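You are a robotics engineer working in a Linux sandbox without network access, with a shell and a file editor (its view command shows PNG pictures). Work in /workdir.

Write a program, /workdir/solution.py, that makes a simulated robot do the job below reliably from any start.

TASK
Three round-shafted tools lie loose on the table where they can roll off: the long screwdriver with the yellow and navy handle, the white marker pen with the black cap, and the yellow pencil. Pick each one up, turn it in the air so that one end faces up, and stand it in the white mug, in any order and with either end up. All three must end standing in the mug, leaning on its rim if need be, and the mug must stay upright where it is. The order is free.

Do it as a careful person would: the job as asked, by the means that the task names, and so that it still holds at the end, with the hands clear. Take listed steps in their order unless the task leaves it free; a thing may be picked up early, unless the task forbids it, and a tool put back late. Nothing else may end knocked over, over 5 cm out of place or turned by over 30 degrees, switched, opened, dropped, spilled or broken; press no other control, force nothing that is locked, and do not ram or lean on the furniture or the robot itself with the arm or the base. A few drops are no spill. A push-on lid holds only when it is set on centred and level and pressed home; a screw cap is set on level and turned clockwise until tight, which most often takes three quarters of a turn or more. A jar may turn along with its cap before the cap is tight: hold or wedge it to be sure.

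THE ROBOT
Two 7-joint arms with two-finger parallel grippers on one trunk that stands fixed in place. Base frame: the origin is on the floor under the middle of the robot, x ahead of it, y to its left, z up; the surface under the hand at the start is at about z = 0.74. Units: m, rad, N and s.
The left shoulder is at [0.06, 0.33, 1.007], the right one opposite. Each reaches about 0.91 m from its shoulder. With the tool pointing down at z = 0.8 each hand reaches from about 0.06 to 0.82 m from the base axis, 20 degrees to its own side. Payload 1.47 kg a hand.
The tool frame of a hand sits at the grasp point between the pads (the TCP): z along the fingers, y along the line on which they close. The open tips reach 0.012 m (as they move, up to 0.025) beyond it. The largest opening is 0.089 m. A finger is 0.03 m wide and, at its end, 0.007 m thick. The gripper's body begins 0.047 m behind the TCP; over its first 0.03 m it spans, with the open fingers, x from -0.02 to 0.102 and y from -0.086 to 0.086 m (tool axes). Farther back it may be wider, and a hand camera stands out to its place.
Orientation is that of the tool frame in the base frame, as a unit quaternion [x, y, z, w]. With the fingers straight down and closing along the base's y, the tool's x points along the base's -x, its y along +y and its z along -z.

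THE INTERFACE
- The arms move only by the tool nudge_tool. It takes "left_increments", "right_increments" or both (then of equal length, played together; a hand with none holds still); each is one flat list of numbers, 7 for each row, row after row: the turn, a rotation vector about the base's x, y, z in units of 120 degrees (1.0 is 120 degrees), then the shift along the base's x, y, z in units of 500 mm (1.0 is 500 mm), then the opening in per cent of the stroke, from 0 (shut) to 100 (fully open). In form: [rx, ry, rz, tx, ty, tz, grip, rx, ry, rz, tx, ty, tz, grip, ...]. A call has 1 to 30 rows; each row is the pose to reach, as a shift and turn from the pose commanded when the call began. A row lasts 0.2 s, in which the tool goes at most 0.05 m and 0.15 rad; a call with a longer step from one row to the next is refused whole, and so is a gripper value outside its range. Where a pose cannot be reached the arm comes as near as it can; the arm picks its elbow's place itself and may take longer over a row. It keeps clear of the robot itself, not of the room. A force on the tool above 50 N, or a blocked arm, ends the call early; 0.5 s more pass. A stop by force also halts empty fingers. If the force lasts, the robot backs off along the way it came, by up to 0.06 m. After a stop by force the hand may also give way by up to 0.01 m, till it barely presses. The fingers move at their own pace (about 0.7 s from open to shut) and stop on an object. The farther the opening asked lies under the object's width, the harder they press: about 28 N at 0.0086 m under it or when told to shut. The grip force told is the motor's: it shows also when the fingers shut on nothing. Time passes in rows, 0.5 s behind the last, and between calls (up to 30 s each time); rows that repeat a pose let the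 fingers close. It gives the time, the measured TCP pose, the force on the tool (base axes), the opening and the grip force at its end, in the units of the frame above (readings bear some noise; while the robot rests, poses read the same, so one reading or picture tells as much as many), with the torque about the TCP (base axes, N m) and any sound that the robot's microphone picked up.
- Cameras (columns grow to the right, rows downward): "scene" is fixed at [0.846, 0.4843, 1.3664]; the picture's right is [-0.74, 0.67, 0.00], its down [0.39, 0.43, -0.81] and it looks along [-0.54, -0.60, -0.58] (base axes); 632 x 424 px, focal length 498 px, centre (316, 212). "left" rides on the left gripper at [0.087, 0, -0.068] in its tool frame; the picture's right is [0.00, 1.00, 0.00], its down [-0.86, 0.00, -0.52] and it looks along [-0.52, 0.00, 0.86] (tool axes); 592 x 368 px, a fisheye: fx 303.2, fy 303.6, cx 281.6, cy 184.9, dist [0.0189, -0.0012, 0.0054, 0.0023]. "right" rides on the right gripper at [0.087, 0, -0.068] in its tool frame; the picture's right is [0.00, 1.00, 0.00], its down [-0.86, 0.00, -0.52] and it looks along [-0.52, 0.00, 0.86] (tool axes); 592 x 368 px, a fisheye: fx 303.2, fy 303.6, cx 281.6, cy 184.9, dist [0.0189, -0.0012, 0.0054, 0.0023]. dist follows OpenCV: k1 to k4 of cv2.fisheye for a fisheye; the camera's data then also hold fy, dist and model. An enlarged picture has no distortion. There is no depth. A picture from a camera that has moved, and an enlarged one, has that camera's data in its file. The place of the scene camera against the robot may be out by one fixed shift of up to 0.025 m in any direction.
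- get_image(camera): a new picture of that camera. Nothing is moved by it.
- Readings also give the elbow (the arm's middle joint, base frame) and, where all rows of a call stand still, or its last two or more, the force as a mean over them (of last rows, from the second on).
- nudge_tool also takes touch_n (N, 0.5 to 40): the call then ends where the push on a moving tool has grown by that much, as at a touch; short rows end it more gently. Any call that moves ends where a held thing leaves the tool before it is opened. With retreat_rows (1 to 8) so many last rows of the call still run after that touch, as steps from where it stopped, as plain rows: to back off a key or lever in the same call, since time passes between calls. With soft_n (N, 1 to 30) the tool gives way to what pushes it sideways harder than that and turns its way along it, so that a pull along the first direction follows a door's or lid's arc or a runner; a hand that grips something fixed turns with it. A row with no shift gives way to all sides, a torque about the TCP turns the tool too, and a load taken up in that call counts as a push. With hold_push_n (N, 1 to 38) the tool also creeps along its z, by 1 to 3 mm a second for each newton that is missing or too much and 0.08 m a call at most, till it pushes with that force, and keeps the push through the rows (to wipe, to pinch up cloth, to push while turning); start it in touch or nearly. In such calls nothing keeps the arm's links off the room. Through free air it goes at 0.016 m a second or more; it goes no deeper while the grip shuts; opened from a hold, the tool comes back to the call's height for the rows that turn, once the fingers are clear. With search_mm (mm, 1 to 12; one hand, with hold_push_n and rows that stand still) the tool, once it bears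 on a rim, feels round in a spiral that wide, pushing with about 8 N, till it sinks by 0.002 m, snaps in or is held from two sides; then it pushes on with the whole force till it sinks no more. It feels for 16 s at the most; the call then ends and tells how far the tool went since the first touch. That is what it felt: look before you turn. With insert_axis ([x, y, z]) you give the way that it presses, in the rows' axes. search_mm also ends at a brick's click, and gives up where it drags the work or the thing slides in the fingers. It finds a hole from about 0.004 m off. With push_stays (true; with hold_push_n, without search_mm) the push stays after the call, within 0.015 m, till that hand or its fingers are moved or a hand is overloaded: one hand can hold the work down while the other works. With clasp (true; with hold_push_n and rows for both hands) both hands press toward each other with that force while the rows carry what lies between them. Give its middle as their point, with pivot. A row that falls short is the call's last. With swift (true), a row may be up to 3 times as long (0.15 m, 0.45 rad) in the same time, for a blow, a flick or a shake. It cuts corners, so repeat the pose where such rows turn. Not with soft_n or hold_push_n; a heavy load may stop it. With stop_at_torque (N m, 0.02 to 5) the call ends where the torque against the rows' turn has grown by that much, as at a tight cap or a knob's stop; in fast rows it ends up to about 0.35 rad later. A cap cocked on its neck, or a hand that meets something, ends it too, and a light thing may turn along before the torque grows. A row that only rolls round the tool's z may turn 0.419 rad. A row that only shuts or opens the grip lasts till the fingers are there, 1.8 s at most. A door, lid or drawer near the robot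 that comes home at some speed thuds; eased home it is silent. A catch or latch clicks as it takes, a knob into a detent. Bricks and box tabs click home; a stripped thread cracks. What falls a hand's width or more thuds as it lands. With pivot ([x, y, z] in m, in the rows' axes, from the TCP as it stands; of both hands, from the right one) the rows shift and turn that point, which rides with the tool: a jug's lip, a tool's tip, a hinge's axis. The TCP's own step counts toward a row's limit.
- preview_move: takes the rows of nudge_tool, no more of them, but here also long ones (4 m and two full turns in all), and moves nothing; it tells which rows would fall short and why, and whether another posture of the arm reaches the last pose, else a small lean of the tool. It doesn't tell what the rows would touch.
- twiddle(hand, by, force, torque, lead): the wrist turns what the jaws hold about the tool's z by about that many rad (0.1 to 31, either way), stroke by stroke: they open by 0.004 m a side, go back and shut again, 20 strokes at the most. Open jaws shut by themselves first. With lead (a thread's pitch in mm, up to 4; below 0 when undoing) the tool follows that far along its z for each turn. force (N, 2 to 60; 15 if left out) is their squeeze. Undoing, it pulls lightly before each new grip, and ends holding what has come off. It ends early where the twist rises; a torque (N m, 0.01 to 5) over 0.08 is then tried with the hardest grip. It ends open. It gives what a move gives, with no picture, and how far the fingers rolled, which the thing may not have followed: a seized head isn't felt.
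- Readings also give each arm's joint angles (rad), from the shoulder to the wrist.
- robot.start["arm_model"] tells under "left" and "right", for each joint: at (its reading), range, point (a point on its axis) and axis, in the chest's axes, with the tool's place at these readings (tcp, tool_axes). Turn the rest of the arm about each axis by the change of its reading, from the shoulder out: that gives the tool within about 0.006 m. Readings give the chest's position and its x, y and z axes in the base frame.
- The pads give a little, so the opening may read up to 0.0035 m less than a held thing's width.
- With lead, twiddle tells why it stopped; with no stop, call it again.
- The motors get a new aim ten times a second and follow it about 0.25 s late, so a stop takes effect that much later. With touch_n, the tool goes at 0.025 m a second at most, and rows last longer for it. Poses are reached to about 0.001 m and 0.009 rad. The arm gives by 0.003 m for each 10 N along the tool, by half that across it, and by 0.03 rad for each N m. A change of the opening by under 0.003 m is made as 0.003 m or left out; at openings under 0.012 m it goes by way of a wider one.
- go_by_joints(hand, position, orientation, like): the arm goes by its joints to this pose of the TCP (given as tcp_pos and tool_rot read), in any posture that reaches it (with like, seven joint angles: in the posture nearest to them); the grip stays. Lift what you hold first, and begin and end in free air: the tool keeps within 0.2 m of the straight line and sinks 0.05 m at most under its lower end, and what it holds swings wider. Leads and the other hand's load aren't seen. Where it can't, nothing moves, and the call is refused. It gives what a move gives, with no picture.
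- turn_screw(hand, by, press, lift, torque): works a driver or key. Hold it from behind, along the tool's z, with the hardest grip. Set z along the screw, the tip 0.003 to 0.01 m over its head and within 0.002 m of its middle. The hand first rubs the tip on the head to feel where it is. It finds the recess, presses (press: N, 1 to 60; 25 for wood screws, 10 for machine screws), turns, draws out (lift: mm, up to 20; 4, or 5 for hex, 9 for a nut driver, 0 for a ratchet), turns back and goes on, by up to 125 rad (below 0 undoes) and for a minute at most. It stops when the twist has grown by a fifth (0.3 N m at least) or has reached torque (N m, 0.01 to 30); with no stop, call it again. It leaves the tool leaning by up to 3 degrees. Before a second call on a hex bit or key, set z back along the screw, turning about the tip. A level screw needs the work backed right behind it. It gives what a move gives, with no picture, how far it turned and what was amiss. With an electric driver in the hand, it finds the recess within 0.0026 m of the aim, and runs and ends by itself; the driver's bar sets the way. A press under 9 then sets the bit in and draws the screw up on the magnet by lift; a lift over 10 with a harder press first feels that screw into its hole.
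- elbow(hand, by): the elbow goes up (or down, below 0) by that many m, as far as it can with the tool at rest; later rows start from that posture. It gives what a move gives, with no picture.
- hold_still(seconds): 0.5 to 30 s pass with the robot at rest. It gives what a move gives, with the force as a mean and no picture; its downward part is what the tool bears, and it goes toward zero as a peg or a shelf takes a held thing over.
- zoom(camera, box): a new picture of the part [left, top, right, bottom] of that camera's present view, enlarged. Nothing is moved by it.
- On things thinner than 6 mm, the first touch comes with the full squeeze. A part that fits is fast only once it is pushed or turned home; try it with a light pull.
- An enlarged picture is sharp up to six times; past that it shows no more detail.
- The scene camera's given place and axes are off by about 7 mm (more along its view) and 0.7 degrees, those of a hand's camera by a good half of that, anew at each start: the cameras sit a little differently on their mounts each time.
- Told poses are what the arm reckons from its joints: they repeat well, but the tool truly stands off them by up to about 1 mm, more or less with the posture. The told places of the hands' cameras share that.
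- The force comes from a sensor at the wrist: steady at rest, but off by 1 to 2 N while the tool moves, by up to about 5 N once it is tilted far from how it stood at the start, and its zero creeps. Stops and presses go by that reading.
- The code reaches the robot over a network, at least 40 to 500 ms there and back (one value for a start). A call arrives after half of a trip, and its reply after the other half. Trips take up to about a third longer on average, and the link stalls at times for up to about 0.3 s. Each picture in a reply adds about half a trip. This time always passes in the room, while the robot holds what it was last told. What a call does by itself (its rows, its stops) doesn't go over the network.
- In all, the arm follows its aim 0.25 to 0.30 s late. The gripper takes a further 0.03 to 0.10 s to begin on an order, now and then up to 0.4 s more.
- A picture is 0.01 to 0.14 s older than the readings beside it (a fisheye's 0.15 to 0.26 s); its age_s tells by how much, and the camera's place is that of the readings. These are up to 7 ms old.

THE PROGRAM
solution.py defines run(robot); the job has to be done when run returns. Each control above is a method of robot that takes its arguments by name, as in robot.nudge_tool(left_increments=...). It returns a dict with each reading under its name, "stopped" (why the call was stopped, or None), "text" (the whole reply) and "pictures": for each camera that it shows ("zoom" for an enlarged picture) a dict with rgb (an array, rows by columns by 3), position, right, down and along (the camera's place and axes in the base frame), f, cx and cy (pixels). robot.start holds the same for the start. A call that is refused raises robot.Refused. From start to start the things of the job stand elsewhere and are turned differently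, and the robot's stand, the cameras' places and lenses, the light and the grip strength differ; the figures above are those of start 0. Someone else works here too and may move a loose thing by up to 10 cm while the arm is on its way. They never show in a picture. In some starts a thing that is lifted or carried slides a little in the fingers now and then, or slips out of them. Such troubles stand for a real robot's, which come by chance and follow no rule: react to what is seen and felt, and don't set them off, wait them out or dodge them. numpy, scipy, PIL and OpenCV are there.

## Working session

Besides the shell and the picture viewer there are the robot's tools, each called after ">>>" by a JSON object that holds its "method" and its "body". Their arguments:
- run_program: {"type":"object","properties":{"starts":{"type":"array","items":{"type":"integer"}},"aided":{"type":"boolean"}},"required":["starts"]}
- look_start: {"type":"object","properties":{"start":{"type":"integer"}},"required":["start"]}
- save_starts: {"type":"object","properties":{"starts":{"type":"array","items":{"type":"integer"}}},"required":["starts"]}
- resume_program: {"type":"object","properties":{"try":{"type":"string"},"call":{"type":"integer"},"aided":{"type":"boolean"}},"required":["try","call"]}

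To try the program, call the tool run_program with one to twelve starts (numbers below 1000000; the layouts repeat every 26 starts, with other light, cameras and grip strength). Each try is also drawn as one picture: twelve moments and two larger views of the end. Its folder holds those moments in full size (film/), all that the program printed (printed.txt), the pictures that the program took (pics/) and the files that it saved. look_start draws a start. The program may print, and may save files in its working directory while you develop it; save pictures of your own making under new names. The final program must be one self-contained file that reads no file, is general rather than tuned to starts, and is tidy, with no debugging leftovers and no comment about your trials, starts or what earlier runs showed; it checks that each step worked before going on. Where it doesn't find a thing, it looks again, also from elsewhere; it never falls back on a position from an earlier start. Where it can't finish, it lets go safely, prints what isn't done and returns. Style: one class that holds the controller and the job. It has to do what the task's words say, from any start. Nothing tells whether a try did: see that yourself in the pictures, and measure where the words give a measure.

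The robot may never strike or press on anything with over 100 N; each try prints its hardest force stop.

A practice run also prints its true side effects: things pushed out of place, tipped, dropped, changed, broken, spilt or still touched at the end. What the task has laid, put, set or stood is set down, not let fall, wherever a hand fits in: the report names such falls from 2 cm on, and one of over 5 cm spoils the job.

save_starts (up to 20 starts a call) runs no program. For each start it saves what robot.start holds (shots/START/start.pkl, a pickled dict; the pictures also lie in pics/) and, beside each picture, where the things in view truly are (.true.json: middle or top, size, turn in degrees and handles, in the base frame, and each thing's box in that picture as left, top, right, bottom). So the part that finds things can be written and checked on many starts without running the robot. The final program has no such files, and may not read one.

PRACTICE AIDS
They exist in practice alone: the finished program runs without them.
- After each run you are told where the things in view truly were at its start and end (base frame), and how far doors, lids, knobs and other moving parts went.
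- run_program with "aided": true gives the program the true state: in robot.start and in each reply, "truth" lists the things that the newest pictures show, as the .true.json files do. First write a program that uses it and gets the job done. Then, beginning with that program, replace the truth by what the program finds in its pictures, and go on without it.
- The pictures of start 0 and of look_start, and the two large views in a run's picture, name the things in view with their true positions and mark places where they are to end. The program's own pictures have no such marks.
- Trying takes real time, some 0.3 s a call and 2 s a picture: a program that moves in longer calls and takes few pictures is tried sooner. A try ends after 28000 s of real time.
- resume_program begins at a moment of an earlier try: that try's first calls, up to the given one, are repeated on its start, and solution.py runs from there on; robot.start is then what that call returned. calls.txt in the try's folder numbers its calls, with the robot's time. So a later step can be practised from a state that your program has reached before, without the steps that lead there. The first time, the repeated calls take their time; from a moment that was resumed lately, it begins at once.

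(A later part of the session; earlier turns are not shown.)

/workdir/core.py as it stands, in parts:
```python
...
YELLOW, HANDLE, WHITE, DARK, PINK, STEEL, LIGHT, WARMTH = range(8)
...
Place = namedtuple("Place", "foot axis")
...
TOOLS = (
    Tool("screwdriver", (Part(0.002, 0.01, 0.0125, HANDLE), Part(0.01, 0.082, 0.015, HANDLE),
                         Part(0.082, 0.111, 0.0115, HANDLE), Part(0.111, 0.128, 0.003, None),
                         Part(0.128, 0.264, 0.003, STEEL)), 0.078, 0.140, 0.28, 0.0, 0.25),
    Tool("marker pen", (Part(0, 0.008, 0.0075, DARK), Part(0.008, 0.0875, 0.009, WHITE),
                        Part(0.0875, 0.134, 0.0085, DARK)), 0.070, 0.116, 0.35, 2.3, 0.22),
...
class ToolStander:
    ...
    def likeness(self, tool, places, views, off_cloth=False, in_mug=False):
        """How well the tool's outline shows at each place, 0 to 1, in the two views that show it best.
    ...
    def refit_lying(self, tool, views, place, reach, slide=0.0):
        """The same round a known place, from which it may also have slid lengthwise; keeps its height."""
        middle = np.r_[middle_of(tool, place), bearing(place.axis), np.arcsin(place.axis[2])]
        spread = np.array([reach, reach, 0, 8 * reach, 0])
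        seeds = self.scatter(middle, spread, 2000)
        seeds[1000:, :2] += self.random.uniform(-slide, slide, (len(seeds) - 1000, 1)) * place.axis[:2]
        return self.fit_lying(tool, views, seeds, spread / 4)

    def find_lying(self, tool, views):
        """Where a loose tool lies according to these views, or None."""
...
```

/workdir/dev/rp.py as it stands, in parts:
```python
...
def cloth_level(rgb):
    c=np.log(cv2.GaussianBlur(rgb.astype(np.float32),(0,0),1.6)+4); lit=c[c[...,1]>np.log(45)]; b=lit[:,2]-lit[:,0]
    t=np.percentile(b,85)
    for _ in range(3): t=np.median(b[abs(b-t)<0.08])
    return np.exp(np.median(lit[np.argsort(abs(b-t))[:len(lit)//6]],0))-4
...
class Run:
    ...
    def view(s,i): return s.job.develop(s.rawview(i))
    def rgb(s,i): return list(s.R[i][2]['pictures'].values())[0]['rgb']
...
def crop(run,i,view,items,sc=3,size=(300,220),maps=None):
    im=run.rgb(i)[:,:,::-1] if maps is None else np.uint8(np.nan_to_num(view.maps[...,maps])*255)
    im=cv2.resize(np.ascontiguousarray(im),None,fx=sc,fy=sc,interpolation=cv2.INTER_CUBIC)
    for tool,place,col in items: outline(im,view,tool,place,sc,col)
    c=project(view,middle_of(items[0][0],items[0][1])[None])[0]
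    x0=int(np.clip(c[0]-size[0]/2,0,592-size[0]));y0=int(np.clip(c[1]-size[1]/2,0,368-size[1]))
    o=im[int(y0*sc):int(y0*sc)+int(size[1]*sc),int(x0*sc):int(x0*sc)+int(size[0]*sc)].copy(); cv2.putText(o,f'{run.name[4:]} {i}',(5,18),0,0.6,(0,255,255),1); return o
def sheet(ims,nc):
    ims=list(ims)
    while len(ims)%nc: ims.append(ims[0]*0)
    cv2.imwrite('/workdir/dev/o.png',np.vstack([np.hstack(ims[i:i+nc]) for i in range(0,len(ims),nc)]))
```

>>> {"method": "run_program", "body": {"starts": [105,113,118,117,116,124,129,121,110,126], "aided": false}}

```text
start 105: the program ran to its end; ended at 354 s after 140 calls; force stops 0; side effects: none; picture: runs/021_start105/film.png
truly, at the start (base frame, m): marker pen middle [0.36, -0.115, 0.749], turned 0.0 degrees; mug middle [0.688, 0.126, 0.787], turned -24.0 degrees; pencil middle [0.42, -0.269, 0.744], turned -133.0 degrees; navy-striped screwdriver middle [0.473, 0.1, 0.755], turned -34.0 degrees; olive air stapler middle [0.391, 0.0, 0.762], turned -89.0 degrees; olive air stapler magazine slide middle [0.365, -0.06, 0.762], slid to 0.0 (shut 0.0, open 0.11); olive air stapler hose coupler middle [0.265, 0.016, 0.762], turned -89.0 degrees; olive air stapler trigger middle [0.42, -0.02, 0.762], turned to -0.0 degrees (shut 0.0, open 14.0); linen cover middle [0.472, 0.45, 0.779], its own corners [[0.241, 0.657, 0.751], [0.263, 0.22, 0.75], [0.697, 0.25, 0.742], [0.675, 0.672, 0.742]], 82% lying open
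truly, at the end (base frame, m): marker pen middle [0.664, 0.151, 0.814], turned -15.0 degrees; mug middle [0.688, 0.126, 0.787], turned -24.0 degrees; pencil middle [0.648, 0.139, 0.821], turned -57.0 degrees; navy-striped screwdriver middle [0.685, 0.128, 0.879], turned 0.0 degrees; linen cover middle [0.472, 0.45, 0.779], its own corners [[0.241, 0.657, 0.751], [0.263, 0.22, 0.75], [0.697, 0.25, 0.742], [0.675, 0.672, 0.742]], 82% lying open; spare seat pad middle [0.472, 0.45, 0.747], turned -87.0 degrees; yellow air stapler middle [0.383, -0.769, 0.762], turned -82.0 degrees; yellow air stapler trigger middle [0.414, -0.786, 0.762], turned to -0.0 degrees (shut 0.0, open 14.0)
truly, parts that move: olive air stapler magazine slide slides from 0 (shut) to 110 (open) mm: 0 at the start, 0 to 0 on the way, 0 at the end; olive air stapler trigger turns from 0 (shut) to 14 (open) degrees: -0 at the start, -0 to -0 on the way, -0 at the end; yellow air stapler trigger turns from 0 (shut) to 14 (open) degrees: -0 at the start, -0 to -0 on the way, -0 at the end
A step failed: the pencil slipped out of the fingers.
A step failed: the pencil slipped out of the fingers.

start 113: the program ran to its end; ended at 318 s after 123 calls; force stops 0; side effects: none; picture: runs/021_start113/film.png
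truly, at the start (base frame, m): marker pen middle [0.46, -0.115, 0.749], turned 0.0 degrees; mug middle [0.798, 0.126, 0.787], turned 110.0 degrees; pencil middle [0.551, -0.223, 0.744], turned 124.0 degrees; navy-striped screwdriver middle [0.573, 0.1, 0.755], turned -34.0 degrees; olive air stapler magazine slide middle [0.465, -0.06, 0.762], slid to 0.0 (shut 0.0, open 0.11); olive air stapler hose coupler middle [0.365, 0.016, 0.762], turned -89.0 degrees; olive air stapler trigger middle [0.52, -0.02, 0.762], turned to -0.0 degrees (shut 0.0, open 14.0); olive air stapler middle [0.491, 0.0, 0.762], turned -89.0 degrees
truly, at the end (base frame, m): marker pen middle [0.794, 0.128, 0.814], turned -13.0 degrees; mug middle [0.798, 0.126, 0.787], turned 110.0 degrees; pencil middle [0.773, 0.103, 0.831], turned -21.0 degrees; navy-striped screwdriver middle [0.817, 0.106, 0.879], turned 105.0 degrees; linen cover middle [0.572, 0.45, 0.779], its own corners [[0.341, 0.657, 0.751], [0.363, 0.22, 0.75], [0.797, 0.25, 0.742], [0.775, 0.672, 0.742]], 82% lying open; spare seat pad middle [0.572, 0.45, 0.747], turned -87.0 degrees; yellow air stapler middle [0.483, -0.769, 0.762], turned -82.0 degrees; yellow air stapler trigger middle [0.514, -0.786, 0.762], turned to -0.0 degrees (shut 0.0, open 14.0); backing strip middle [0.33, 0.415, 0.715], its own corners [[0.301, 0.601, 0.679], [0.346, 0.228, 0.67], [0.355, 0.229, 0.751], [0.335, 0.603, 0.751]], 44% lying open; yellow air stapler hose coupler middle [0.356, -0.768, 0.762], turned -82.0 degrees; yellow air stapler magazine slide middle [0.464, -0.832, 0.762], slid to 0.0 (shut 0.0, open 0.11); linen tie middle [0.323, 0.333, 0.696], its own corners [[0.318, 0.347, 0.619], [0.321, 0.315, 0.62], [0.35, 0.319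, 0.763], [0.349, 0.352, 0.762]], 28% lying open
truly, parts that move: olive air stapler magazine slide slides from 0 (shut) to 110 (open) mm: 0 at the start, 0 to 0 on the way, 0 at the end; olive air stapler trigger turns from 0 (shut) to 14 (open) degrees: -0 at the start, -0 to -0 on the way, -0 at the end; yellow air stapler trigger turns from 0 (shut) to 14 (open) degrees: -0 at the start, -0 to -0 on the way, -0 at the end; yellow air stapler magazine slide slides from 0 (shut) to 110 (open) mm: 0 at the start, 0 to 0 on the way, 0 at the end

start 118: the program ran to its end; ended at 299 s after 110 calls; force stops 0; side effects: none; picture: runs/021_start118/film.png
truly, at the start (base frame, m): marker pen middle [0.41, -0.115, 0.749], turned 0.0 degrees; mug middle [0.737, 0.134, 0.787], turned 175.0 degrees; pencil middle [0.588, -0.106, 0.744], turned 2.0 degrees; navy-striped screwdriver middle [0.523, 0.1, 0.755], turned -34.0 degrees; olive air stapler hose coupler middle [0.315, 0.016, 0.762], turned -89.0 degrees; olive air stapler magazine slide middle [0.415, -0.06, 0.762], slid to 0.0 (shut 0.0, open 0.11); olive air stapler middle [0.441, 0.0, 0.762], turned -89.0 degrees; olive air stapler trigger middle [0.47, -0.02, 0.762], turned to -0.0 degrees (shut 0.0, open 14.0)
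truly, at the end (base frame, m): marker pen middle [0.747, 0.149, 0.814], turned -13.0 degrees; mug middle [0.737, 0.134, 0.787], turned 175.0 degrees; pencil middle [0.755, 0.108, 0.821], turned 135.0 degrees; navy-striped screwdriver middle [0.768, 0.129, 0.879], turned -166.0 degrees; linen cover middle [0.522, 0.45, 0.779], its own corners [[0.291, 0.657, 0.751], [0.313, 0.22, 0.75], [0.747, 0.25, 0.742], [0.725, 0.672, 0.742]], 82% lying open; spare seat pad middle [0.522, 0.45, 0.747], turned -87.0 degrees; yellow air stapler middle [0.433, -0.769, 0.762], turned -82.0 degrees; yellow air stapler trigger middle [0.464, -0.786, 0.762], turned to -0.0 degrees (shut 0.0, open 14.0); backing strip middle [0.28, 0.415, 0.715], its own corners [[0.251, 0.601, 0.679], [0.296, 0.228, 0.67], [0.305, 0.229, 0.751], [0.285, 0.603, 0.751]], 44% lying open; yellow air stapler hose coupler middle [0.306, -0.768, 0.762], turned -82.0 degrees; yellow air stapler magazine slide middle [0.414, -0.832, 0.762], slid to 0.0 (shut 0.0, open 0.11)
truly, parts that move: olive air stapler magazine slide slides from 0 (shut) to 110 (open) mm: 0 at the start, 0 to 0 on the way, 0 at the end; olive air stapler trigger turns from 0 (shut) to 14 (open) degrees: -0 at the start, -0 to -0 on the way, -0 at the end; yellow air stapler trigger turns from 0 (shut) to 14 (open) degrees: -0 at the start, -0 to -0 on the way, -0 at the end; yellow air stapler magazine slide slides from 0 (shut) to 110 (open) mm: 0 at the start, 0 to 0 on the way, 0 at the end

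start 117: the program ran to its end; ended at 313 s after 124 calls; force stops 0; side effects: none; picture: runs/021_start117/film.png
truly, at the start (base frame, m): marker pen middle [0.41, -0.165, 0.749], turned 0.0 degrees; mug middle [0.723, 0.072, 0.787], turned -165.0 degrees; pencil middle [0.788, -0.361, 0.744], turned -3.0 degrees; navy-striped screwdriver middle [0.523, 0.05, 0.755], turned -34.0 degrees; olive air stapler magazine slide middle [0.415, -0.11, 0.762], slid to 0.0 (shut 0.0, open 0.11); olive air stapler trigger middle [0.47, -0.07, 0.762], turned to -0.0 degrees (shut 0.0, open 14.0); olive air stapler middle [0.441, -0.05, 0.762], turned -89.0 degrees; olive air stapler hose coupler middle [0.315, -0.034, 0.762], turned -89.0 degrees; linen cover middle [0.522, 0.4, 0.779], its own corners [[0.291, 0.607, 0.751], [0.313, 0.17, 0.75], [0.747, 0.2, 0.742], [0.725, 0.622, 0.742]], 82% lying open; linen tie middle [0.273, 0.283, 0.696], its own corners [[0.268, 0.297, 0.619], [0.271, 0.265, 0.62], [0.3, 0.269, 0.763], [0.299, 0.302, 0.762]], 28% lying open
truly, at the end (base frame, m): marker pen middle [0.732, 0.094, 0.814], turned -16.0 degrees; mug middle [0.723, 0.072, 0.787], turned -165.0 degrees; pencil middle [0.717, 0.084, 0.821], turned -60.0 degrees; navy-striped screwdriver middle [0.753, 0.07, 0.879], turned -128.0 degrees; linen cover middle [0.522, 0.4, 0.779], its own corners [[0.291, 0.607, 0.751], [0.313, 0.17, 0.75], [0.747, 0.2, 0.742], [0.725, 0.622, 0.742]], 82% lying open; spare seat pad middle [0.522, 0.4, 0.747], turned -87.0 degrees; yellow air stapler middle [0.433, -0.819, 0.762], turned -82.0 degrees; yellow air stapler trigger middle [0.464, -0.836, 0.762], turned to -0.0 degrees (shut 0.0, open 14.0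); backing strip middle [0.28, 0.365, 0.715], its own corners [[0.251, 0.551, 0.679], [0.296, 0.178, 0.67], [0.305, 0.179, 0.751], [0.285, 0.553, 0.751]], 44% lying open
truly, parts that move: olive air stapler magazine slide slides from 0 (shut) to 110 (open) mm: 0 at the start, 0 to 0 on the way, 0 at the end; olive air stapler trigger turns from 0 (shut) to 14 (open) degrees: -0 at the start, -0 to -0 on the way, -0 at the end; yellow air stapler trigger turns from 0 (shut) to 14 (open) degrees: -0 at the start, -0 to -0 on the way, -0 at the end

start 116: the program ran to its end; ended at 412 s after 147 calls; force stops 0; side effects: none; picture: runs/021_start116/film.png
truly, at the start (base frame, m): marker pen middle [0.46, -0.115, 0.749], turned 0.0 degrees; mug middle [0.788, 0.12, 0.787], turned 0.0 degrees; pencil middle [0.734, -0.246, 0.744], turned -119.0 degrees; navy-striped screwdriver middle [0.573, 0.1, 0.755], turned -34.0 degrees; olive air stapler hose coupler middle [0.365, 0.016, 0.762], turned -89.0 degrees; olive air stapler middle [0.491, 0.0, 0.762], turned -89.0 degrees; olive air stapler magazine slide middle [0.465, -0.06, 0.762], slid to 0.0 (shut 0.0, open 0.11); olive air stapler trigger middle [0.52, -0.02, 0.762], turned to -0.0 degrees (shut 0.0, open 14.0); linen tie middle [0.323, 0.333, 0.696], its own corners [[0.318, 0.347, 0.619], [0.321, 0.315, 0.62], [0.35, 0.319, 0.763], [0.349, 0.352, 0.762]], 28% lying open
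truly, at the end (base frame, m): marker pen middle [0.763, 0.135, 0.814], turned -14.0 degrees; mug middle [0.788, 0.12, 0.787], turned 0.0 degrees; pencil middle [0.765, 0.097, 0.821], turned 118.0 degrees; navy-striped screwdriver middle [0.783, 0.116, 0.879], turned 13.0 degrees; linen cover middle [0.572, 0.45, 0.779], its own corners [[0.341, 0.657, 0.751], [0.363, 0.22, 0.75], [0.797, 0.25, 0.742], [0.775, 0.672, 0.742]], 82% lying open; spare seat pad middle [0.572, 0.45, 0.747], turned -87.0 degrees; yellow air stapler middle [0.483, -0.769, 0.762], turned -82.0 degrees; yellow air stapler trigger middle [0.514, -0.786, 0.762], turned to -0.0 degrees (shut 0.0, open 14.0); backing strip middle [0.33, 0.415, 0.715], its own corners [[0.301, 0.602, 0.679], [0.346, 0.228, 0.67], [0.355, 0.229, 0.751], [0.335, 0.603, 0.751]], 44% lying open; yellow air stapler hose coupler middle [0.356, -0.768, 0.762], turned -82.0 degrees; yellow air stapler magazine slide middle [0.464, -0.832, 0.762], slid to 0.0 (shut 0.0, open 0.11); linen tie middle [0.323, 0.333, 0.696], its own corners [[0.318, 0.347, 0.619], [0.321, 0.315, 0.62], [0.35, 0.319, 0.763], [0.349, 0.352, 0.762]], 28% lying open
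truly, parts that move: olive air stapler magazine slide slides from 0 (shut) to 110 (open) mm: 0 at the start, 0 to 0 on the way, 0 at the end; olive air stapler trigger turns from 0 (shut) to 14 (open) degrees: -0 at the start, -0 to -0 on the way, -0 at the end; yellow air stapler trigger turns from 0 (shut) to 14 (open) degrees: -0 at the start, -0 to -0 on the way, -0 at the end; yellow air stapler magazine slide slides from 0 (shut) to 110 (open) mm: 0 at the start, 0 to 0 on the way, 0 at the end
A step failed: the screwdriver is no longer where it lay.
A step failed: the screwdriver is no longer where it lay.

start 124: the program ran to its end; ended at 371 s after 135 calls; force stops 0; side effects: none; picture: runs/021_start124/film.png
truly, at the start (base frame, m): marker pen middle [0.36, -0.115, 0.749], turned 0.0 degrees; mug middle [0.688, 0.12, 0.787], turned 0.0 degrees; pencil middle [0.62, -0.281, 0.744], turned 117.0 degrees; navy-striped screwdriver middle [0.473, 0.1, 0.755], turned -34.0 degrees; olive air stapler middle [0.391, 0.0, 0.762], turned -89.0 degrees; olive air stapler trigger middle [0.42, -0.02, 0.762], turned to -0.0 degrees (shut 0.0, open 14.0); olive air stapler magazine slide middle [0.365, -0.06, 0.762], slid to 0.0 (shut 0.0, open 0.11); olive air stapler hose coupler middle [0.265, 0.016, 0.762], turned -89.0 degrees; linen cover middle [0.472, 0.45, 0.779], its own corners [[0.241, 0.657, 0.751], [0.263, 0.22, 0.75], [0.697, 0.25, 0.742], [0.675, 0.672, 0.742]], 82% lying open; linen tie middle [0.223, 0.333, 0.696], its own corners [[0.218, 0.347, 0.619], [0.221, 0.315, 0.62], [0.25, 0.319, 0.763], [0.249, 0.352, 0.762]], 28% lying open
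truly, at the end (base frame, m): marker pen middle [0.661, 0.136, 0.814], turned -15.0 degrees; mug middle [0.688, 0.12, 0.787], turned 0.0 degrees; pencil middle [0.655, 0.092, 0.833], turned 78.0 degrees; navy-striped screwdriver middle [0.683, 0.113, 0.879], turned 7.0 degrees; linen cover middle [0.472, 0.45, 0.779], its own corners [[0.241, 0.657, 0.751], [0.263, 0.22, 0.75], [0.697, 0.25, 0.742], [0.675, 0.672, 0.742]], 82% lying open; spare seat pad middle [0.472, 0.45, 0.747], turned -87.0 degrees; yellow air stapler middle [0.383, -0.769, 0.762], turned -82.0 degrees; yellow air stapler trigger middle [0.414, -0.786, 0.762], turned to -0.0 degrees (shut 0.0, open 14.0)
truly, parts that move: olive air stapler trigger turns from 0 (shut) to 14 (open) degrees: -0 at the start, -0 to -0 on the way, -0 at the end; olive air stapler magazine slide slides from 0 (shut) to 110 (open) mm: 0 at the start, 0 to 0 on the way, 0 at the end; yellow air stapler trigger turns from 0 (shut) to 14 (open) degrees: -0 at the start, -0 to -0 on the way, -0 at the end
A step failed: the pencil slipped out of the fingers.

start 129: the program ran to its end; ended at 355 s after 122 calls; force stops 0; side effects: none; picture: runs/021_start129/film.png
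truly, at the start (base frame, m): marker pen middle [0.41, -0.115, 0.749], turned 0.0 degrees; mug middle [0.762, 0.102, 0.787], turned 4.0 degrees; pencil middle [0.62, -0.353, 0.744], turned -104.0 degrees; navy-striped screwdriver middle [0.523, 0.1, 0.755], turned -34.0 degrees; olive air stapler hose coupler middle [0.315, 0.016, 0.762], turned -89.0 degrees; olive air stapler middle [0.441, 0.0, 0.762], turned -89.0 degrees; olive air stapler trigger middle [0.47, -0.02, 0.762], turned to -0.0 degrees (shut 0.0, open 14.0); olive air stapler magazine slide middle [0.415, -0.06, 0.762], slid to 0.0 (shut 0.0, open 0.11)
truly, at the end (base frame, m): marker pen middle [0.736, 0.115, 0.814], turned -24.0 degrees; mug middle [0.762, 0.102, 0.787], turned 4.0 degrees; pencil middle [0.741, 0.077, 0.821], turned 127.0 degrees; navy-striped screwdriver middle [0.757, 0.096, 0.879], turned 16.0 degrees; linen cover middle [0.522, 0.45, 0.779], its own corners [[0.291, 0.657, 0.751], [0.313, 0.22, 0.75], [0.747, 0.25, 0.742], [0.725, 0.672, 0.742]], 82% lying open; spare seat pad middle [0.522, 0.45, 0.747], turned -87.0 degrees; yellow air stapler middle [0.433, -0.769, 0.762], turned -82.0 degrees; yellow air stapler trigger middle [0.464, -0.786, 0.762], turned to -0.0 degrees (shut 0.0, open 14.0); backing strip middle [0.28, 0.415, 0.715], its own corners [[0.251, 0.602, 0.679], [0.296, 0.228, 0.67], [0.305, 0.229, 0.751], [0.285, 0.603, 0.751]], 44% lying open; yellow air stapler hose coupler middle [0.306, -0.768, 0.762], turned -82.0 degrees; yellow air stapler magazine slide middle [0.414, -0.832, 0.762], slid to 0.0 (shut 0.0, open 0.11)
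truly, parts that move: olive air stapler trigger turns from 0 (shut) to 14 (open) degrees: -0 at the start, -0 to -0 on the way, -0 at the end; olive air stapler magazine slide slides from 0 (shut) to 110 (open) mm: 0 at the start, 0 to 0 on the way, 0 at the end; yellow air stapler trigger turns from 0 (shut) to 14 (open) degrees: -0 at the start, -0 to -0 on the way, -0 at the end; yellow air stapler magazine slide slides from 0 (shut) to 110 (open) mm: 0 at the start, 0 to 0 on the way, 0 at the end

start 121: the program ran to its end; ended at 290 s after 120 calls; force stops 0; side effects: none; picture: runs/021_start121/film.png
truly, at the start (base frame, m): marker pen middle [0.41, -0.065, 0.749], turned 0.0 degrees; mug middle [0.762, 0.158, 0.787], turned 21.0 degrees; pencil middle [0.62, -0.111, 0.744], turned 155.0 degrees; navy-striped screwdriver middle [0.523, 0.15, 0.755], turned -34.0 degrees; olive air stapler hose coupler middle [0.315, 0.066, 0.762], turned -89.0 degrees; olive air stapler magazine slide middle [0.415, -0.01, 0.762], slid to 0.0 (shut 0.0, open 0.11); olive air stapler middle [0.441, 0.05, 0.762], turned -89.0 degrees; olive air stapler trigger middle [0.47, 0.03, 0.762], turned to -0.0 degrees (shut 0.0, open 14.0)
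truly, at the end (base frame, m): marker pen middle [0.736, 0.168, 0.814], turned -10.0 degrees; mug middle [0.762, 0.158, 0.787], turned 21.0 degrees; pencil middle [0.746, 0.127, 0.821], turned 139.0 degrees; navy-striped screwdriver middle [0.758, 0.147, 0.879], turned 28.0 degrees; linen cover middle [0.522, 0.5, 0.779], its own corners [[0.291, 0.707, 0.751], [0.313, 0.27, 0.75], [0.747, 0.3, 0.742], [0.725, 0.722, 0.742]], 82% lying open; spare seat pad middle [0.522, 0.5, 0.747], turned -87.0 degrees; yellow air stapler middle [0.433, -0.719, 0.762], turned -82.0 degrees; yellow air stapler trigger middle [0.464, -0.736, 0.762], turned to -0.0 degrees (shut 0.0, open 14.0); yellow air stapler magazine slide middle [0.414, -0.782, 0.762], slid to 0.0 (shut 0.0, open 0.11); yellow air stapler hose coupler middle [0.306, -0.718, 0.762], turned -82.0 degrees; backing strip middle [0.28, 0.465, 0.715], its own corners [[0.251, 0.652, 0.679], [0.296, 0.278, 0.67], [0.305, 0.279, 0.751], [0.285, 0.653, 0.751]], 44% lying open
truly, parts that move: olive air stapler magazine slide slides from 0 (shut) to 110 (open) mm: 0 at the start, 0 to 0 on the way, 0 at the end; olive air stapler trigger turns from 0 (shut) to 14 (open) degrees: -0 at the start, -0 to -0 on the way, -0 at the end; yellow air stapler trigger turns from 0 (shut) to 14 (open) degrees: -0 at the start, -0 to -0 on the way, -0 at the end; yellow air stapler magazine slide slides from 0 (shut) to 110 (open) mm: 0 at the start, 0 to 0 on the way, 0 at the end

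start 110: the program ran to its end; ended at 456 s after 161 calls; force stops 0; side effects: none; picture: runs/021_start110/film.png
truly, at the start (base frame, m): marker pen middle [0.41, -0.165, 0.749], turned 0.0 degrees; mug middle [0.83, 0.071, 0.787], turned 18.0 degrees; pencil middle [0.778, -0.256, 0.744], turned 30.0 degrees; navy-striped screwdriver middle [0.523, 0.05, 0.755], turned -34.0 degrees; olive air stapler magazine slide middle [0.415, -0.11, 0.762], slid to 0.0 (shut 0.0, open 0.11); olive air stapler trigger middle [0.47, -0.07, 0.762], turned to -0.0 degrees (shut 0.0, open 14.0); olive air stapler middle [0.441, -0.05, 0.762], turned -89.0 degrees; olive air stapler hose coupler middle [0.315, -0.034, 0.762], turned -89.0 degrees
truly, at the end (base frame, m): marker pen middle [0.805, 0.083, 0.814], turned -16.0 degrees; mug middle [0.83, 0.071, 0.787], turned 18.0 degrees; pencil middle [0.79, 0.044, 0.833], turned 57.0 degrees; navy-striped screwdriver middle [0.825, 0.062, 0.879], turned 25.0 degrees; linen cover middle [0.522, 0.4, 0.779], its own corners [[0.291, 0.607, 0.751], [0.313, 0.17, 0.75], [0.747, 0.2, 0.742], [0.725, 0.622, 0.742]], 82% lying open; spare seat pad middle [0.522, 0.4, 0.747], turned -87.0 degrees; yellow air stapler middle [0.433, -0.819, 0.762], turned -82.0 degrees; yellow air stapler trigger middle [0.464, -0.836, 0.762], turned to -0.0 degrees (shut 0.0, open 14.0); backing strip middle [0.28, 0.365, 0.715], its own corners [[0.251, 0.551, 0.679], [0.296, 0.178, 0.67], [0.305, 0.179, 0.751], [0.285, 0.553, 0.751]], 44% lying open
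truly, parts that move: olive air stapler magazine slide slides from 0 (shut) to 110 (open) mm: 0 at the start, 0 to 0 on the way, 0 at the end; olive air stapler trigger turns from 0 (shut) to 14 (open) degrees: -0 at the start, -0 to -0 on the way, -0 at the end; yellow air stapler trigger turns from 0 (shut) to 14 (open) degrees: -0 at the start, -0 to -0 on the way, -0 at the end
A step failed: the pencil slipped out of the fingers.
A step failed: the pencil slipped out of the fingers.
A step failed: the pencil slipped out of the fingers.

start 126: the program ran to its end; ended at 379 s after 141 calls; force stops 0; side effects: none; picture: runs/021_start126/film.png
truly, at the start (base frame, m): marker pen middle [0.41, -0.065, 0.749], turned 0.0 degrees; mug middle [0.738, 0.179, 0.787], turned -26.0 degrees; pencil middle [0.631, -0.302, 0.744], turned 107.0 degrees; navy-striped screwdriver middle [0.523, 0.15, 0.755], turned -34.0 degrees; olive air stapler middle [0.441, 0.05, 0.762], turned -89.0 degrees; olive air stapler trigger middle [0.47, 0.03, 0.762], turned to -0.0 degrees (shut 0.0, open 14.0); olive air stapler hose coupler middle [0.315, 0.066, 0.762], turned -89.0 degrees; olive air stapler magazine slide middle [0.415, -0.01, 0.762], slid to 0.0 (shut 0.0, open 0.11)
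truly, at the end (base frame, m): marker pen middle [0.712, 0.204, 0.814], turned -30.0 degrees; mug middle [0.738, 0.179, 0.787], turned -26.0 degrees; pencil middle [0.732, 0.164, 0.821], turned 157.0 degrees; navy-striped screwdriver middle [0.735, 0.185, 0.879], turned 5.0 degrees; linen cover middle [0.522, 0.5, 0.779], its own corners [[0.291, 0.707, 0.751], [0.313, 0.27, 0.75], [0.747, 0.3, 0.742], [0.725, 0.722, 0.742]], 82% lying open; spare seat pad middle [0.522, 0.5, 0.747], turned -87.0 degrees; yellow air stapler middle [0.433, -0.719, 0.762], turned -82.0 degrees; yellow air stapler trigger middle [0.464, -0.736, 0.762], turned to -0.0 degrees (shut 0.0, open 14.0); yellow air stapler magazine slide middle [0.414, -0.782, 0.762], slid to 0.0 (shut 0.0, open 0.11); yellow air stapler hose coupler middle [0.306, -0.718, 0.762], turned -82.0 degrees; backing strip middle [0.28, 0.465, 0.715], its own corners [[0.251, 0.652, 0.679], [0.296, 0.278, 0.67], [0.305, 0.279, 0.751], [0.285, 0.653, 0.751]], 44% lying open
truly, parts that move: olive air stapler trigger turns from 0 (shut) to 14 (open) degrees: -0 at the start, -0 to -0 on the way, -0 at the end; olive air stapler magazine slide slides from 0 (shut) to 110 (open) mm: 0 at the start, 0 to 0 on the way, 0 at the end; yellow air stapler trigger turns from 0 (shut) to 14 (open) degrees: -0 at the start, -0 to -0 on the way, -0 at the end; yellow air stapler magazine slide slides from 0 (shut) to 110 (open) mm: 0 at the start, 0 to 0 on the way, 0 at the end
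A step failed: the marker pen slipped out of the fingers.
```

```bash
cd /workdir && for r in 105 110 124; do echo == $r; grep -n -B7 -A0 '!!!' runs/021_start$r/log.txt | grep -E "nudge|refit|!!!" | sed -e 's/q=\[[^]]*\]//' | cut -c1-150; grep -E "find_lying: pencil|calibrate" runs/021_start$r/log.txt | cut -c1-200; done
```

```text
== 105
131-refit_lying: pencil s=0.94 c=[ 0.4178 -0.2694  0.7415] yaw=47.0 el=0.0 (0.0s)
132-  #83 nudge l n=2 t=210.8 p=[0.4633, -0.2202, 0.8464] F=[0.0, 0.3, -0.3] w=0.0275    
133-  #84 nudge l n=15 t=214.5 p=[0.4642, -0.22, 0.7726] F=[-0.3, 0.3, -0.3] w=0.0275  touch  
134-  #85 nudge l n=9 t=216.7 p=[0.4642, -0.2201, 0.7676] F=[-0.3, 0.4, 0.2] w=0.0273  touch stopped in row 8 (left hand): the force on the tool chang
135-  #86 nudge l n=3 t=218.4 p=[0.4642, -0.2201, 0.7677] F=[-0.2, 0.3, -0.1] w=0.0076    
136-  #87 nudge l n=10 t=220.5 p=[0.4645, -0.2192, 0.8406] F=[0.4, 0.7, -0.8] w=0.0   stopped in row 8 (left hand): the held thing left the tool; the 
137:!!! follow the pencil slipped out of the fingers score 0.9373915042420515
152-refit_lying: pencil s=0.92 c=[ 0.42   -0.2652  0.7415] yaw=46.8 el=0.0 (0.0s)
153-  #98 nudge l n=2 t=248.1 p=[0.4658, -0.2165, 0.847] F=[-0.3, 0.6, -0.3] w=0.0275    
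154-  #99 nudge l n=15 t=251.8 p=[0.4659, -0.216, 0.7723] F=[-0.5, 0.6, -0.3] w=0.0275  touch  
155-  #100 nudge l n=9 t=254.0 p=[0.4666, -0.2157, 0.7677] F=[-0.2, 0.6, 0.5] w=0.0281  touch stopped in row 8 (left hand): the force on the tool chan
156-  #101 nudge l n=3 t=255.7 p=[0.4665, -0.2158, 0.7679] F=[-0.6, 0.4, 0.0] w=0.0076    
157-  #102 nudge l n=10 t=257.2 p=[0.4665, -0.2156, 0.8169] F=[-0.4, 0.5, -0.2] w=0.0   stopped in row 5 (left hand): the held thing left the tool; th
158:!!! follow the pencil slipped out of the fingers score 0.9192595593340229
calibrate: table=0.7377 [array([-2.3,  2.7,  0.6, -2. ,  0.2, -7.4]), array([ 3.9, -2. , -2.8,  1. , -5.8,  0.2])] (1.3s)
find_lying: pencil s=0.88 c=[ 0.4183 -0.27    0.7415] yaw=47.0 el=0.0 (1.3s)
find_lying: pencil s=0.85 c=[ 0.4203 -0.2664  0.7415] yaw=46.8 el=0.0 (0.2s)
find_lying: pencil s=0.85 c=[ 0.4207 -0.264   0.7415] yaw=46.6 el=0.0 (0.3s)
== 110
157-refit_lying: pencil s=0.93 c=[0.6306 0.0377 0.7425] yaw=-105.8 el=0.0 (0.0s)
158-  #99 nudge l n=2 t=285.2 p=[0.6113, -0.0274, 0.847] F=[-0.1, 0.9, 0.0] w=0.0281    
159-  #100 nudge l n=15 t=289.2 p=[0.612, -0.0269, 0.773] F=[-0.1, 0.9, 0.3] w=0.0281  touch  
160-  #101 nudge l n=9 t=291.9 p=[0.6123, -0.0274, 0.7671] F=[-0.2, 1.1, 0.5] w=0.0281  touch stopped in row 9 (left hand): the force on the tool chan
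161-  #102 nudge l n=3 t=293.8 p=[0.6122, -0.0274, 0.7673] F=[-0.3, 1.0, 0.5] w=0.0075    
162-  #103 nudge l n=10 t=295.6 p=[0.6122, -0.028, 0.8076] F=[-0.1, 0.8, -0.1] w=0.0   stopped in row 5 (left hand): the held thing left the tool; the
163:!!! follow the pencil slipped out of the fingers score 0.9262141984155667
176-refit_lying: pencil s=0.88 c=[0.6314 0.0369 0.7425] yaw=-105.6 el=0.0 (0.0s)
177-  #112 nudge l n=2 t=318.7 p=[0.6135, -0.0281, 0.847] F=[0.2, 1.1, 0.2] w=0.0273    
178-  #113 nudge l n=15 t=322.6 p=[0.6131, -0.0283, 0.7739] F=[0.0, 1.0, 0.2] w=0.0273  touch  
179-  #114 nudge l n=9 t=325.3 p=[0.6135, -0.0281, 0.767] F=[-0.1, 1.1, 1.0] w=0.0273  touch stopped in row 9 (left hand): the force on the tool chang
180-  #115 nudge l n=3 t=327.3 p=[0.6135, -0.0281, 0.767] F=[0.3, 1.0, 0.2] w=0.0075    
181-  #116 nudge l n=10 t=329.7 p=[0.6127, -0.0282, 0.8489] F=[0.2, 0.9, 0.3] w=0.0   stopped in row 9 (left hand): the held thing left the tool; the 
182:!!! follow the pencil slipped out of the fingers score 0.8813760425670937
193-refit_lying: pencil s=0.87 c=[0.6297 0.0323 0.7425] yaw=-106.3 el=0.0 (0.0s)
194-  #123 nudge l n=2 t=347.0 p=[0.6101, -0.0322, 0.8472] F=[0.0, 0.9, 0.2] w=0.0276    
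195-  #124 nudge l n=15 t=350.9 p=[0.6111, -0.0323, 0.7736] F=[0.1, 0.9, 0.1] w=0.0276  touch  
196-  #125 nudge l n=9 t=353.7 p=[0.6111, -0.0324, 0.7671] F=[-0.2, 0.9, 0.9] w=0.0276  touch stopped in row 9 (left hand): the force on the tool chan
197-  #126 nudge l n=3 t=355.6 p=[0.6111, -0.0325, 0.7673] F=[0.3, 0.7, 0.6] w=0.0075    
198-  #127 nudge l n=10 t=357.3 p=[0.6113, -0.0328, 0.8101] F=[0.0, 0.7, 0.2] w=0.0   stopped in row 5 (left hand): the held thing left the tool; the 
199:!!! follow the pencil slipped out of the fingers score 0.8735299923074697
calibrate: table=0.7387 [array([-2.4, -3.4,  4.7,  0.7, -1.4, -8.9]), array([-1.2, -2. , -3.3, -4.1, -1.5, -0.1])] (1.2s)
find_lying: pencil s=0.68 c=[ 0.7798 -0.2553  0.7425] yaw=-149.1 el=0.0 (1.2s)
find_lying: pencil s=0.86 c=[0.6308 0.036  0.7425] yaw=-105.4 el=0.0 (0.2s)
find_lying: pencil s=0.85 c=[0.6294 0.0317 0.7425] yaw=-106.2 el=0.0 (0.2s)
find_lying: pencil s=0.85 c=[0.63   0.0305 0.7425] yaw=-106.0 el=0.0 (0.3s)
== 124
154-refit_lying: pencil s=0.96 c=[ 0.4531 -0.1183  0.7443] yaw=3.3 el=0.0 (0.0s)
155-  #97 nudge l n=2 t=268.1 p=[0.5203, -0.1141, 0.8491] F=[0.2, 0.1, 0.3] w=0.0279    
156-  #98 nudge l n=15 t=271.8 p=[0.5213, -0.1142, 0.775] F=[0.3, 0.0, 0.2] w=0.0279  touch  
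157-  #99 nudge l n=9 t=274.2 p=[0.5202, -0.115, 0.7685] F=[-0.1, 0.1, 0.7] w=0.0279  touch stopped in row 8 (left hand): the force on the tool change
158-  #100 nudge l n=3 t=276.2 p=[0.5202, -0.1151, 0.7686] F=[0.1, -0.2, 0.5] w=0.0076    
159-  #101 nudge l n=10 t=278.7 p=[0.5205, -0.1151, 0.8585] F=[0.5, 0.4, 0.0] w=0.0   stopped in row 10 (left hand): the held thing left the tool; the
160:!!! follow the pencil slipped out of the fingers score 0.9602179281646384
calibrate: table=0.7405 [array([ 0.3, -0.4,  1. , -3. , -4. , -4.9]), array([-2.6,  2.7,  5. ,  1.7, -3.6, -1.9])] (1.3s)
find_lying: pencil s=0.74 c=[ 0.6203 -0.2803  0.7443] yaw=-63.1 el=0.0 (1.1s)
find_lying: pencil s=0.84 c=[ 0.4574 -0.1182  0.7443] yaw=3.7 el=0.0 (0.3s)
```

```bash
cd /workdir && sed -n 17,75p runs/021_start116/log.txt | sed -e 's/q=\[[^]]*\]//' | grep -v -E "plan_path" | cut -c1-140
```

```text
calibrate: table=0.7394 [array([-4.7, -3.5,  5.8, 11.6,  3. , -4.3]), array([ -2.7,   1.9,   7.3,   3. , -11.5,  -0.6])] (1.2s)
find_mug: [0.7676 0.1194 0.7394] s=0.81 ERR= (0.5s)
find_lying: screwdriver s=0.63 c=[0.5714 0.0994 0.7544] yaw=-34.2 el=0.0 (1.9s)
find_lying: marker pen s=0.70 c=[ 0.4597 -0.1138  0.7484] yaw=-0.2 el=0.0 (2.6s)
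find_lying: pencil s=0.79 c=[ 0.7344 -0.2458  0.7432] yaw=60.8 el=0.0 (1.3s)
plan_grasp: left screwdriver stand=True [0.14   0.28   0.0147] cost=9.69 (0.0s)
plan_grasp: left screwdriver stand=False [0.06  0.    0.011] cost=0.39 (0.0s)
plan_grasp: right screwdriver stand=False [0.06  0.    0.011] cost=0.45 (0.0s)
> pick left screwdriver [0.06  0.    0.011]
  #17 nudge l n=18 t=53.2 p=[0.5114, 0.1393, 0.855] F=[0.0, -0.1, -0.5] w=0.0888    
  #18 get_image left
refit_lying: screwdriver s=0.33 c=[0.5651 0.1066 0.7544] yaw=-36.9 el=0.0 (0.1s)
!!! pick the screwdriver is no longer where it lay score 0.33195200935063174
> locate screwdriver
  #19 nudge l n=7 t=56.3 p=[0.4951, 0.0237, 0.9462] F=[-0.1, 0.1, -0.2] w=0.0888    
  #20 get_image left
  #21 nudge l n=10 t=60.0 p=[0.5776, 0.2078, 0.9448] F=[0.0, 0.1, 0.1] w=0.0888    
  #22 get_image left
find_lying: screwdriver s=0.55 c=[0.5722 0.0995 0.7544] yaw=-34.2 el=0.0 (0.5s)
plan_grasp: left screwdriver stand=True [0.143  0.28   0.0147] cost=9.78 (0.0s)
plan_grasp: left screwdriver stand=False [0.084  0.075  0.0121] cost=0.56 (0.0s)
plan_grasp: right screwdriver stand=False [0.084  0.075  0.0121] cost=0.62 (0.0s)
> pick left screwdriver [0.084  0.075  0.0121]
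  #23 nudge l n=8 t=63.8 p=[0.5324, 0.1252, 0.8563] F=[0.3, 0.6, 0.1] w=0.0888    
  #24 get_image left
refit_lying: screwdriver s=0.34 c=[0.5768 0.0977 0.7544] yaw=-37.7 el=0.0 (0.1s)
!!! pick the screwdriver is no longer where it lay score 0.3371089433900678
> locate screwdriver
  #25 nudge l n=8 t=67.1 p=[0.4955, 0.024, 0.9456] F=[-0.3, 0.0, 0.3] w=0.0888    
  #26 get_image left
  #27 nudge l n=10 t=70.7 p=[0.5772, 0.2078, 0.9455] F=[0.5, 0.3, 0.0] w=0.0888    
  #28 get_image left
find_lying: screwdriver s=0.57 c=[0.5722 0.0994 0.7544] yaw=-34.2 el=0.0 (0.4s)
plan_grasp: left screwdriver stand=True [0.143  0.28   0.0147] cost=9.78 (0.0s)
plan_grasp: left screwdriver stand=False [0.06  0.    0.011] cost=0.39 (0.0s)
plan_grasp: right screwdriver stand=False [0.06  0.    0.011] cost=0.45 (0.0s)
> pick left screwdriver [0.06  0.    0.011]
  #29 nudge l n=7 t=74.2 p=[0.5126, 0.1399, 0.855] F=[0.3, -0.1, 0.2] w=0.0888    
  #30 get_image left
refit_lying: screwdriver s=0.33 c=[0.5655 0.1063 0.7544] yaw=-37.1 el=0.0 (0.1s)
  #31 nudge l n=3 t=76.5 p=[0.5081, 0.1499, 0.8452] F=[-0.1, 0.0, 0.3] w=0.0499    
  #32 nudge l n=15 t=80.4 p=[0.5077, 0.15, 0.7711] F=[0.2, 0.0, 0.0] w=0.0499  touch  
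  #33 nudge l n=9 t=83.5 p=[0.5081, 0.1489, 0.7626] F=[0.1, 0.0, 0.7] w=0.0499  touch stopped in row 9 (left hand): the force on the tool ch
  #34 nudge l n=3 t=85.1 p=[0.508, 0.1492, 0.7646] F=[-0.2, 0.3, -0.3] w=0.0296    
  #35 nudge l n=10 t=88.0 p=[0.5076, 0.1491, 0.8546] F=[0.5, 0.0, -1.2] w=0.0296    
> lay_down left
plan_spot: c=[ 0.5148 -0.1909  0.7544] yaw=-145.2 el=0.0 merit=-0.94 (0.7s)
  #36 nudge l n=30 t=96.5 p=[0.5725, -0.14, 0.86] F=[0.4, -0.4, -1.0] w=0.0296    
  #37 nudge l n=5 t=98.4 p=[0.5735, -0.15, 0.8548] F=[0.3, 0.0, -1.2] w=0.0296    
  #38 nudge l n=17 t=102.7 p=[0.5748, -0.1498, 0.7725] F=[0.3, -0.1, -1.6] w=0.0296  touch  
  #39 nudge l n=15 t=105.6 p=[0.5739, -0.1496, 0.7645] F=[0.6, 0.3, 0.0] w=0.0296  touch stopped in row 10 (left hand): the force on the too
  #40 nudge l n=3 t=107.5 p=[0.5739, -0.1496, 0.7645] F=[0.1, 0.2, -0.2] w=0.0496    
  #41 nudge l n=10 t=110.6 p=[0.5738, -0.1491, 0.8543] F=[0.4, 0.2, -0.2] w=0.0496    
plan_grasp: left screwdriver stand=True [0.14   0.28   0.0147] cost=0.08 (0.0s)
> pick left screwdriver [0.14   0.28   0.0147]
  #42 nudge l n=5 t=112.6 p=[0.5048, -0.1987, 0.859] F=[0.1, -0.1, -0.1] w=0.0888    
  #43 get_image left
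refit_lying: screwdriver s=0.67 c=[ 0.5075 -0.1975  0.7544] yaw=-145.2 el=0.0 (0.1s)
```

```bash
cd /workdir && cat > dev/t6.py <<'E'
exec(open('/workdir/dev/rp.py').read())
r=Run('021_start116'); j=r.job; tool=TOOLS[0]; place=j.find_lying(tool,r.V)
v=r.view(18); p,s=j.refit_lying(tool,[v],place,0.015,0.1); print(s, j.likeness(tool,Place(place.foot[None],place.axis[None]),[v]), cloth_level(r.rgb(18)), [cloth_level(r.rgb(i)) for i in r.shots[:8]])
it=[(tool,place,(0,255,0)),(tool,p,(0,0,255))]
a=crop(r,18,v,it,2,(300,368)); b=crop(r,18,v,it,2,(300,368),maps=[HANDLE,STEEL,YELLOW]); sheet([a,b],2)
E
python3 dev/t6.py
```

```text
0.3318198144423333 [0.1] [70.2 69.7 62.5] [array([39. , 44. , 51.9], dtype=float32), array([114.8, 123.5, 139.2], dtype=float32), array([39.5, 44.8, 52.4], dtype=float32), array([38.1, 43.2, 50.6], dtype=float32), array([73. , 72.5, 65.6], dtype=float32), array([114.2, 123.4, 138.7], dtype=float32), array([114.2, 123.3, 138.6], dtype=float32), array([113.6, 122.3, 138.6], dtype=float32)]
```

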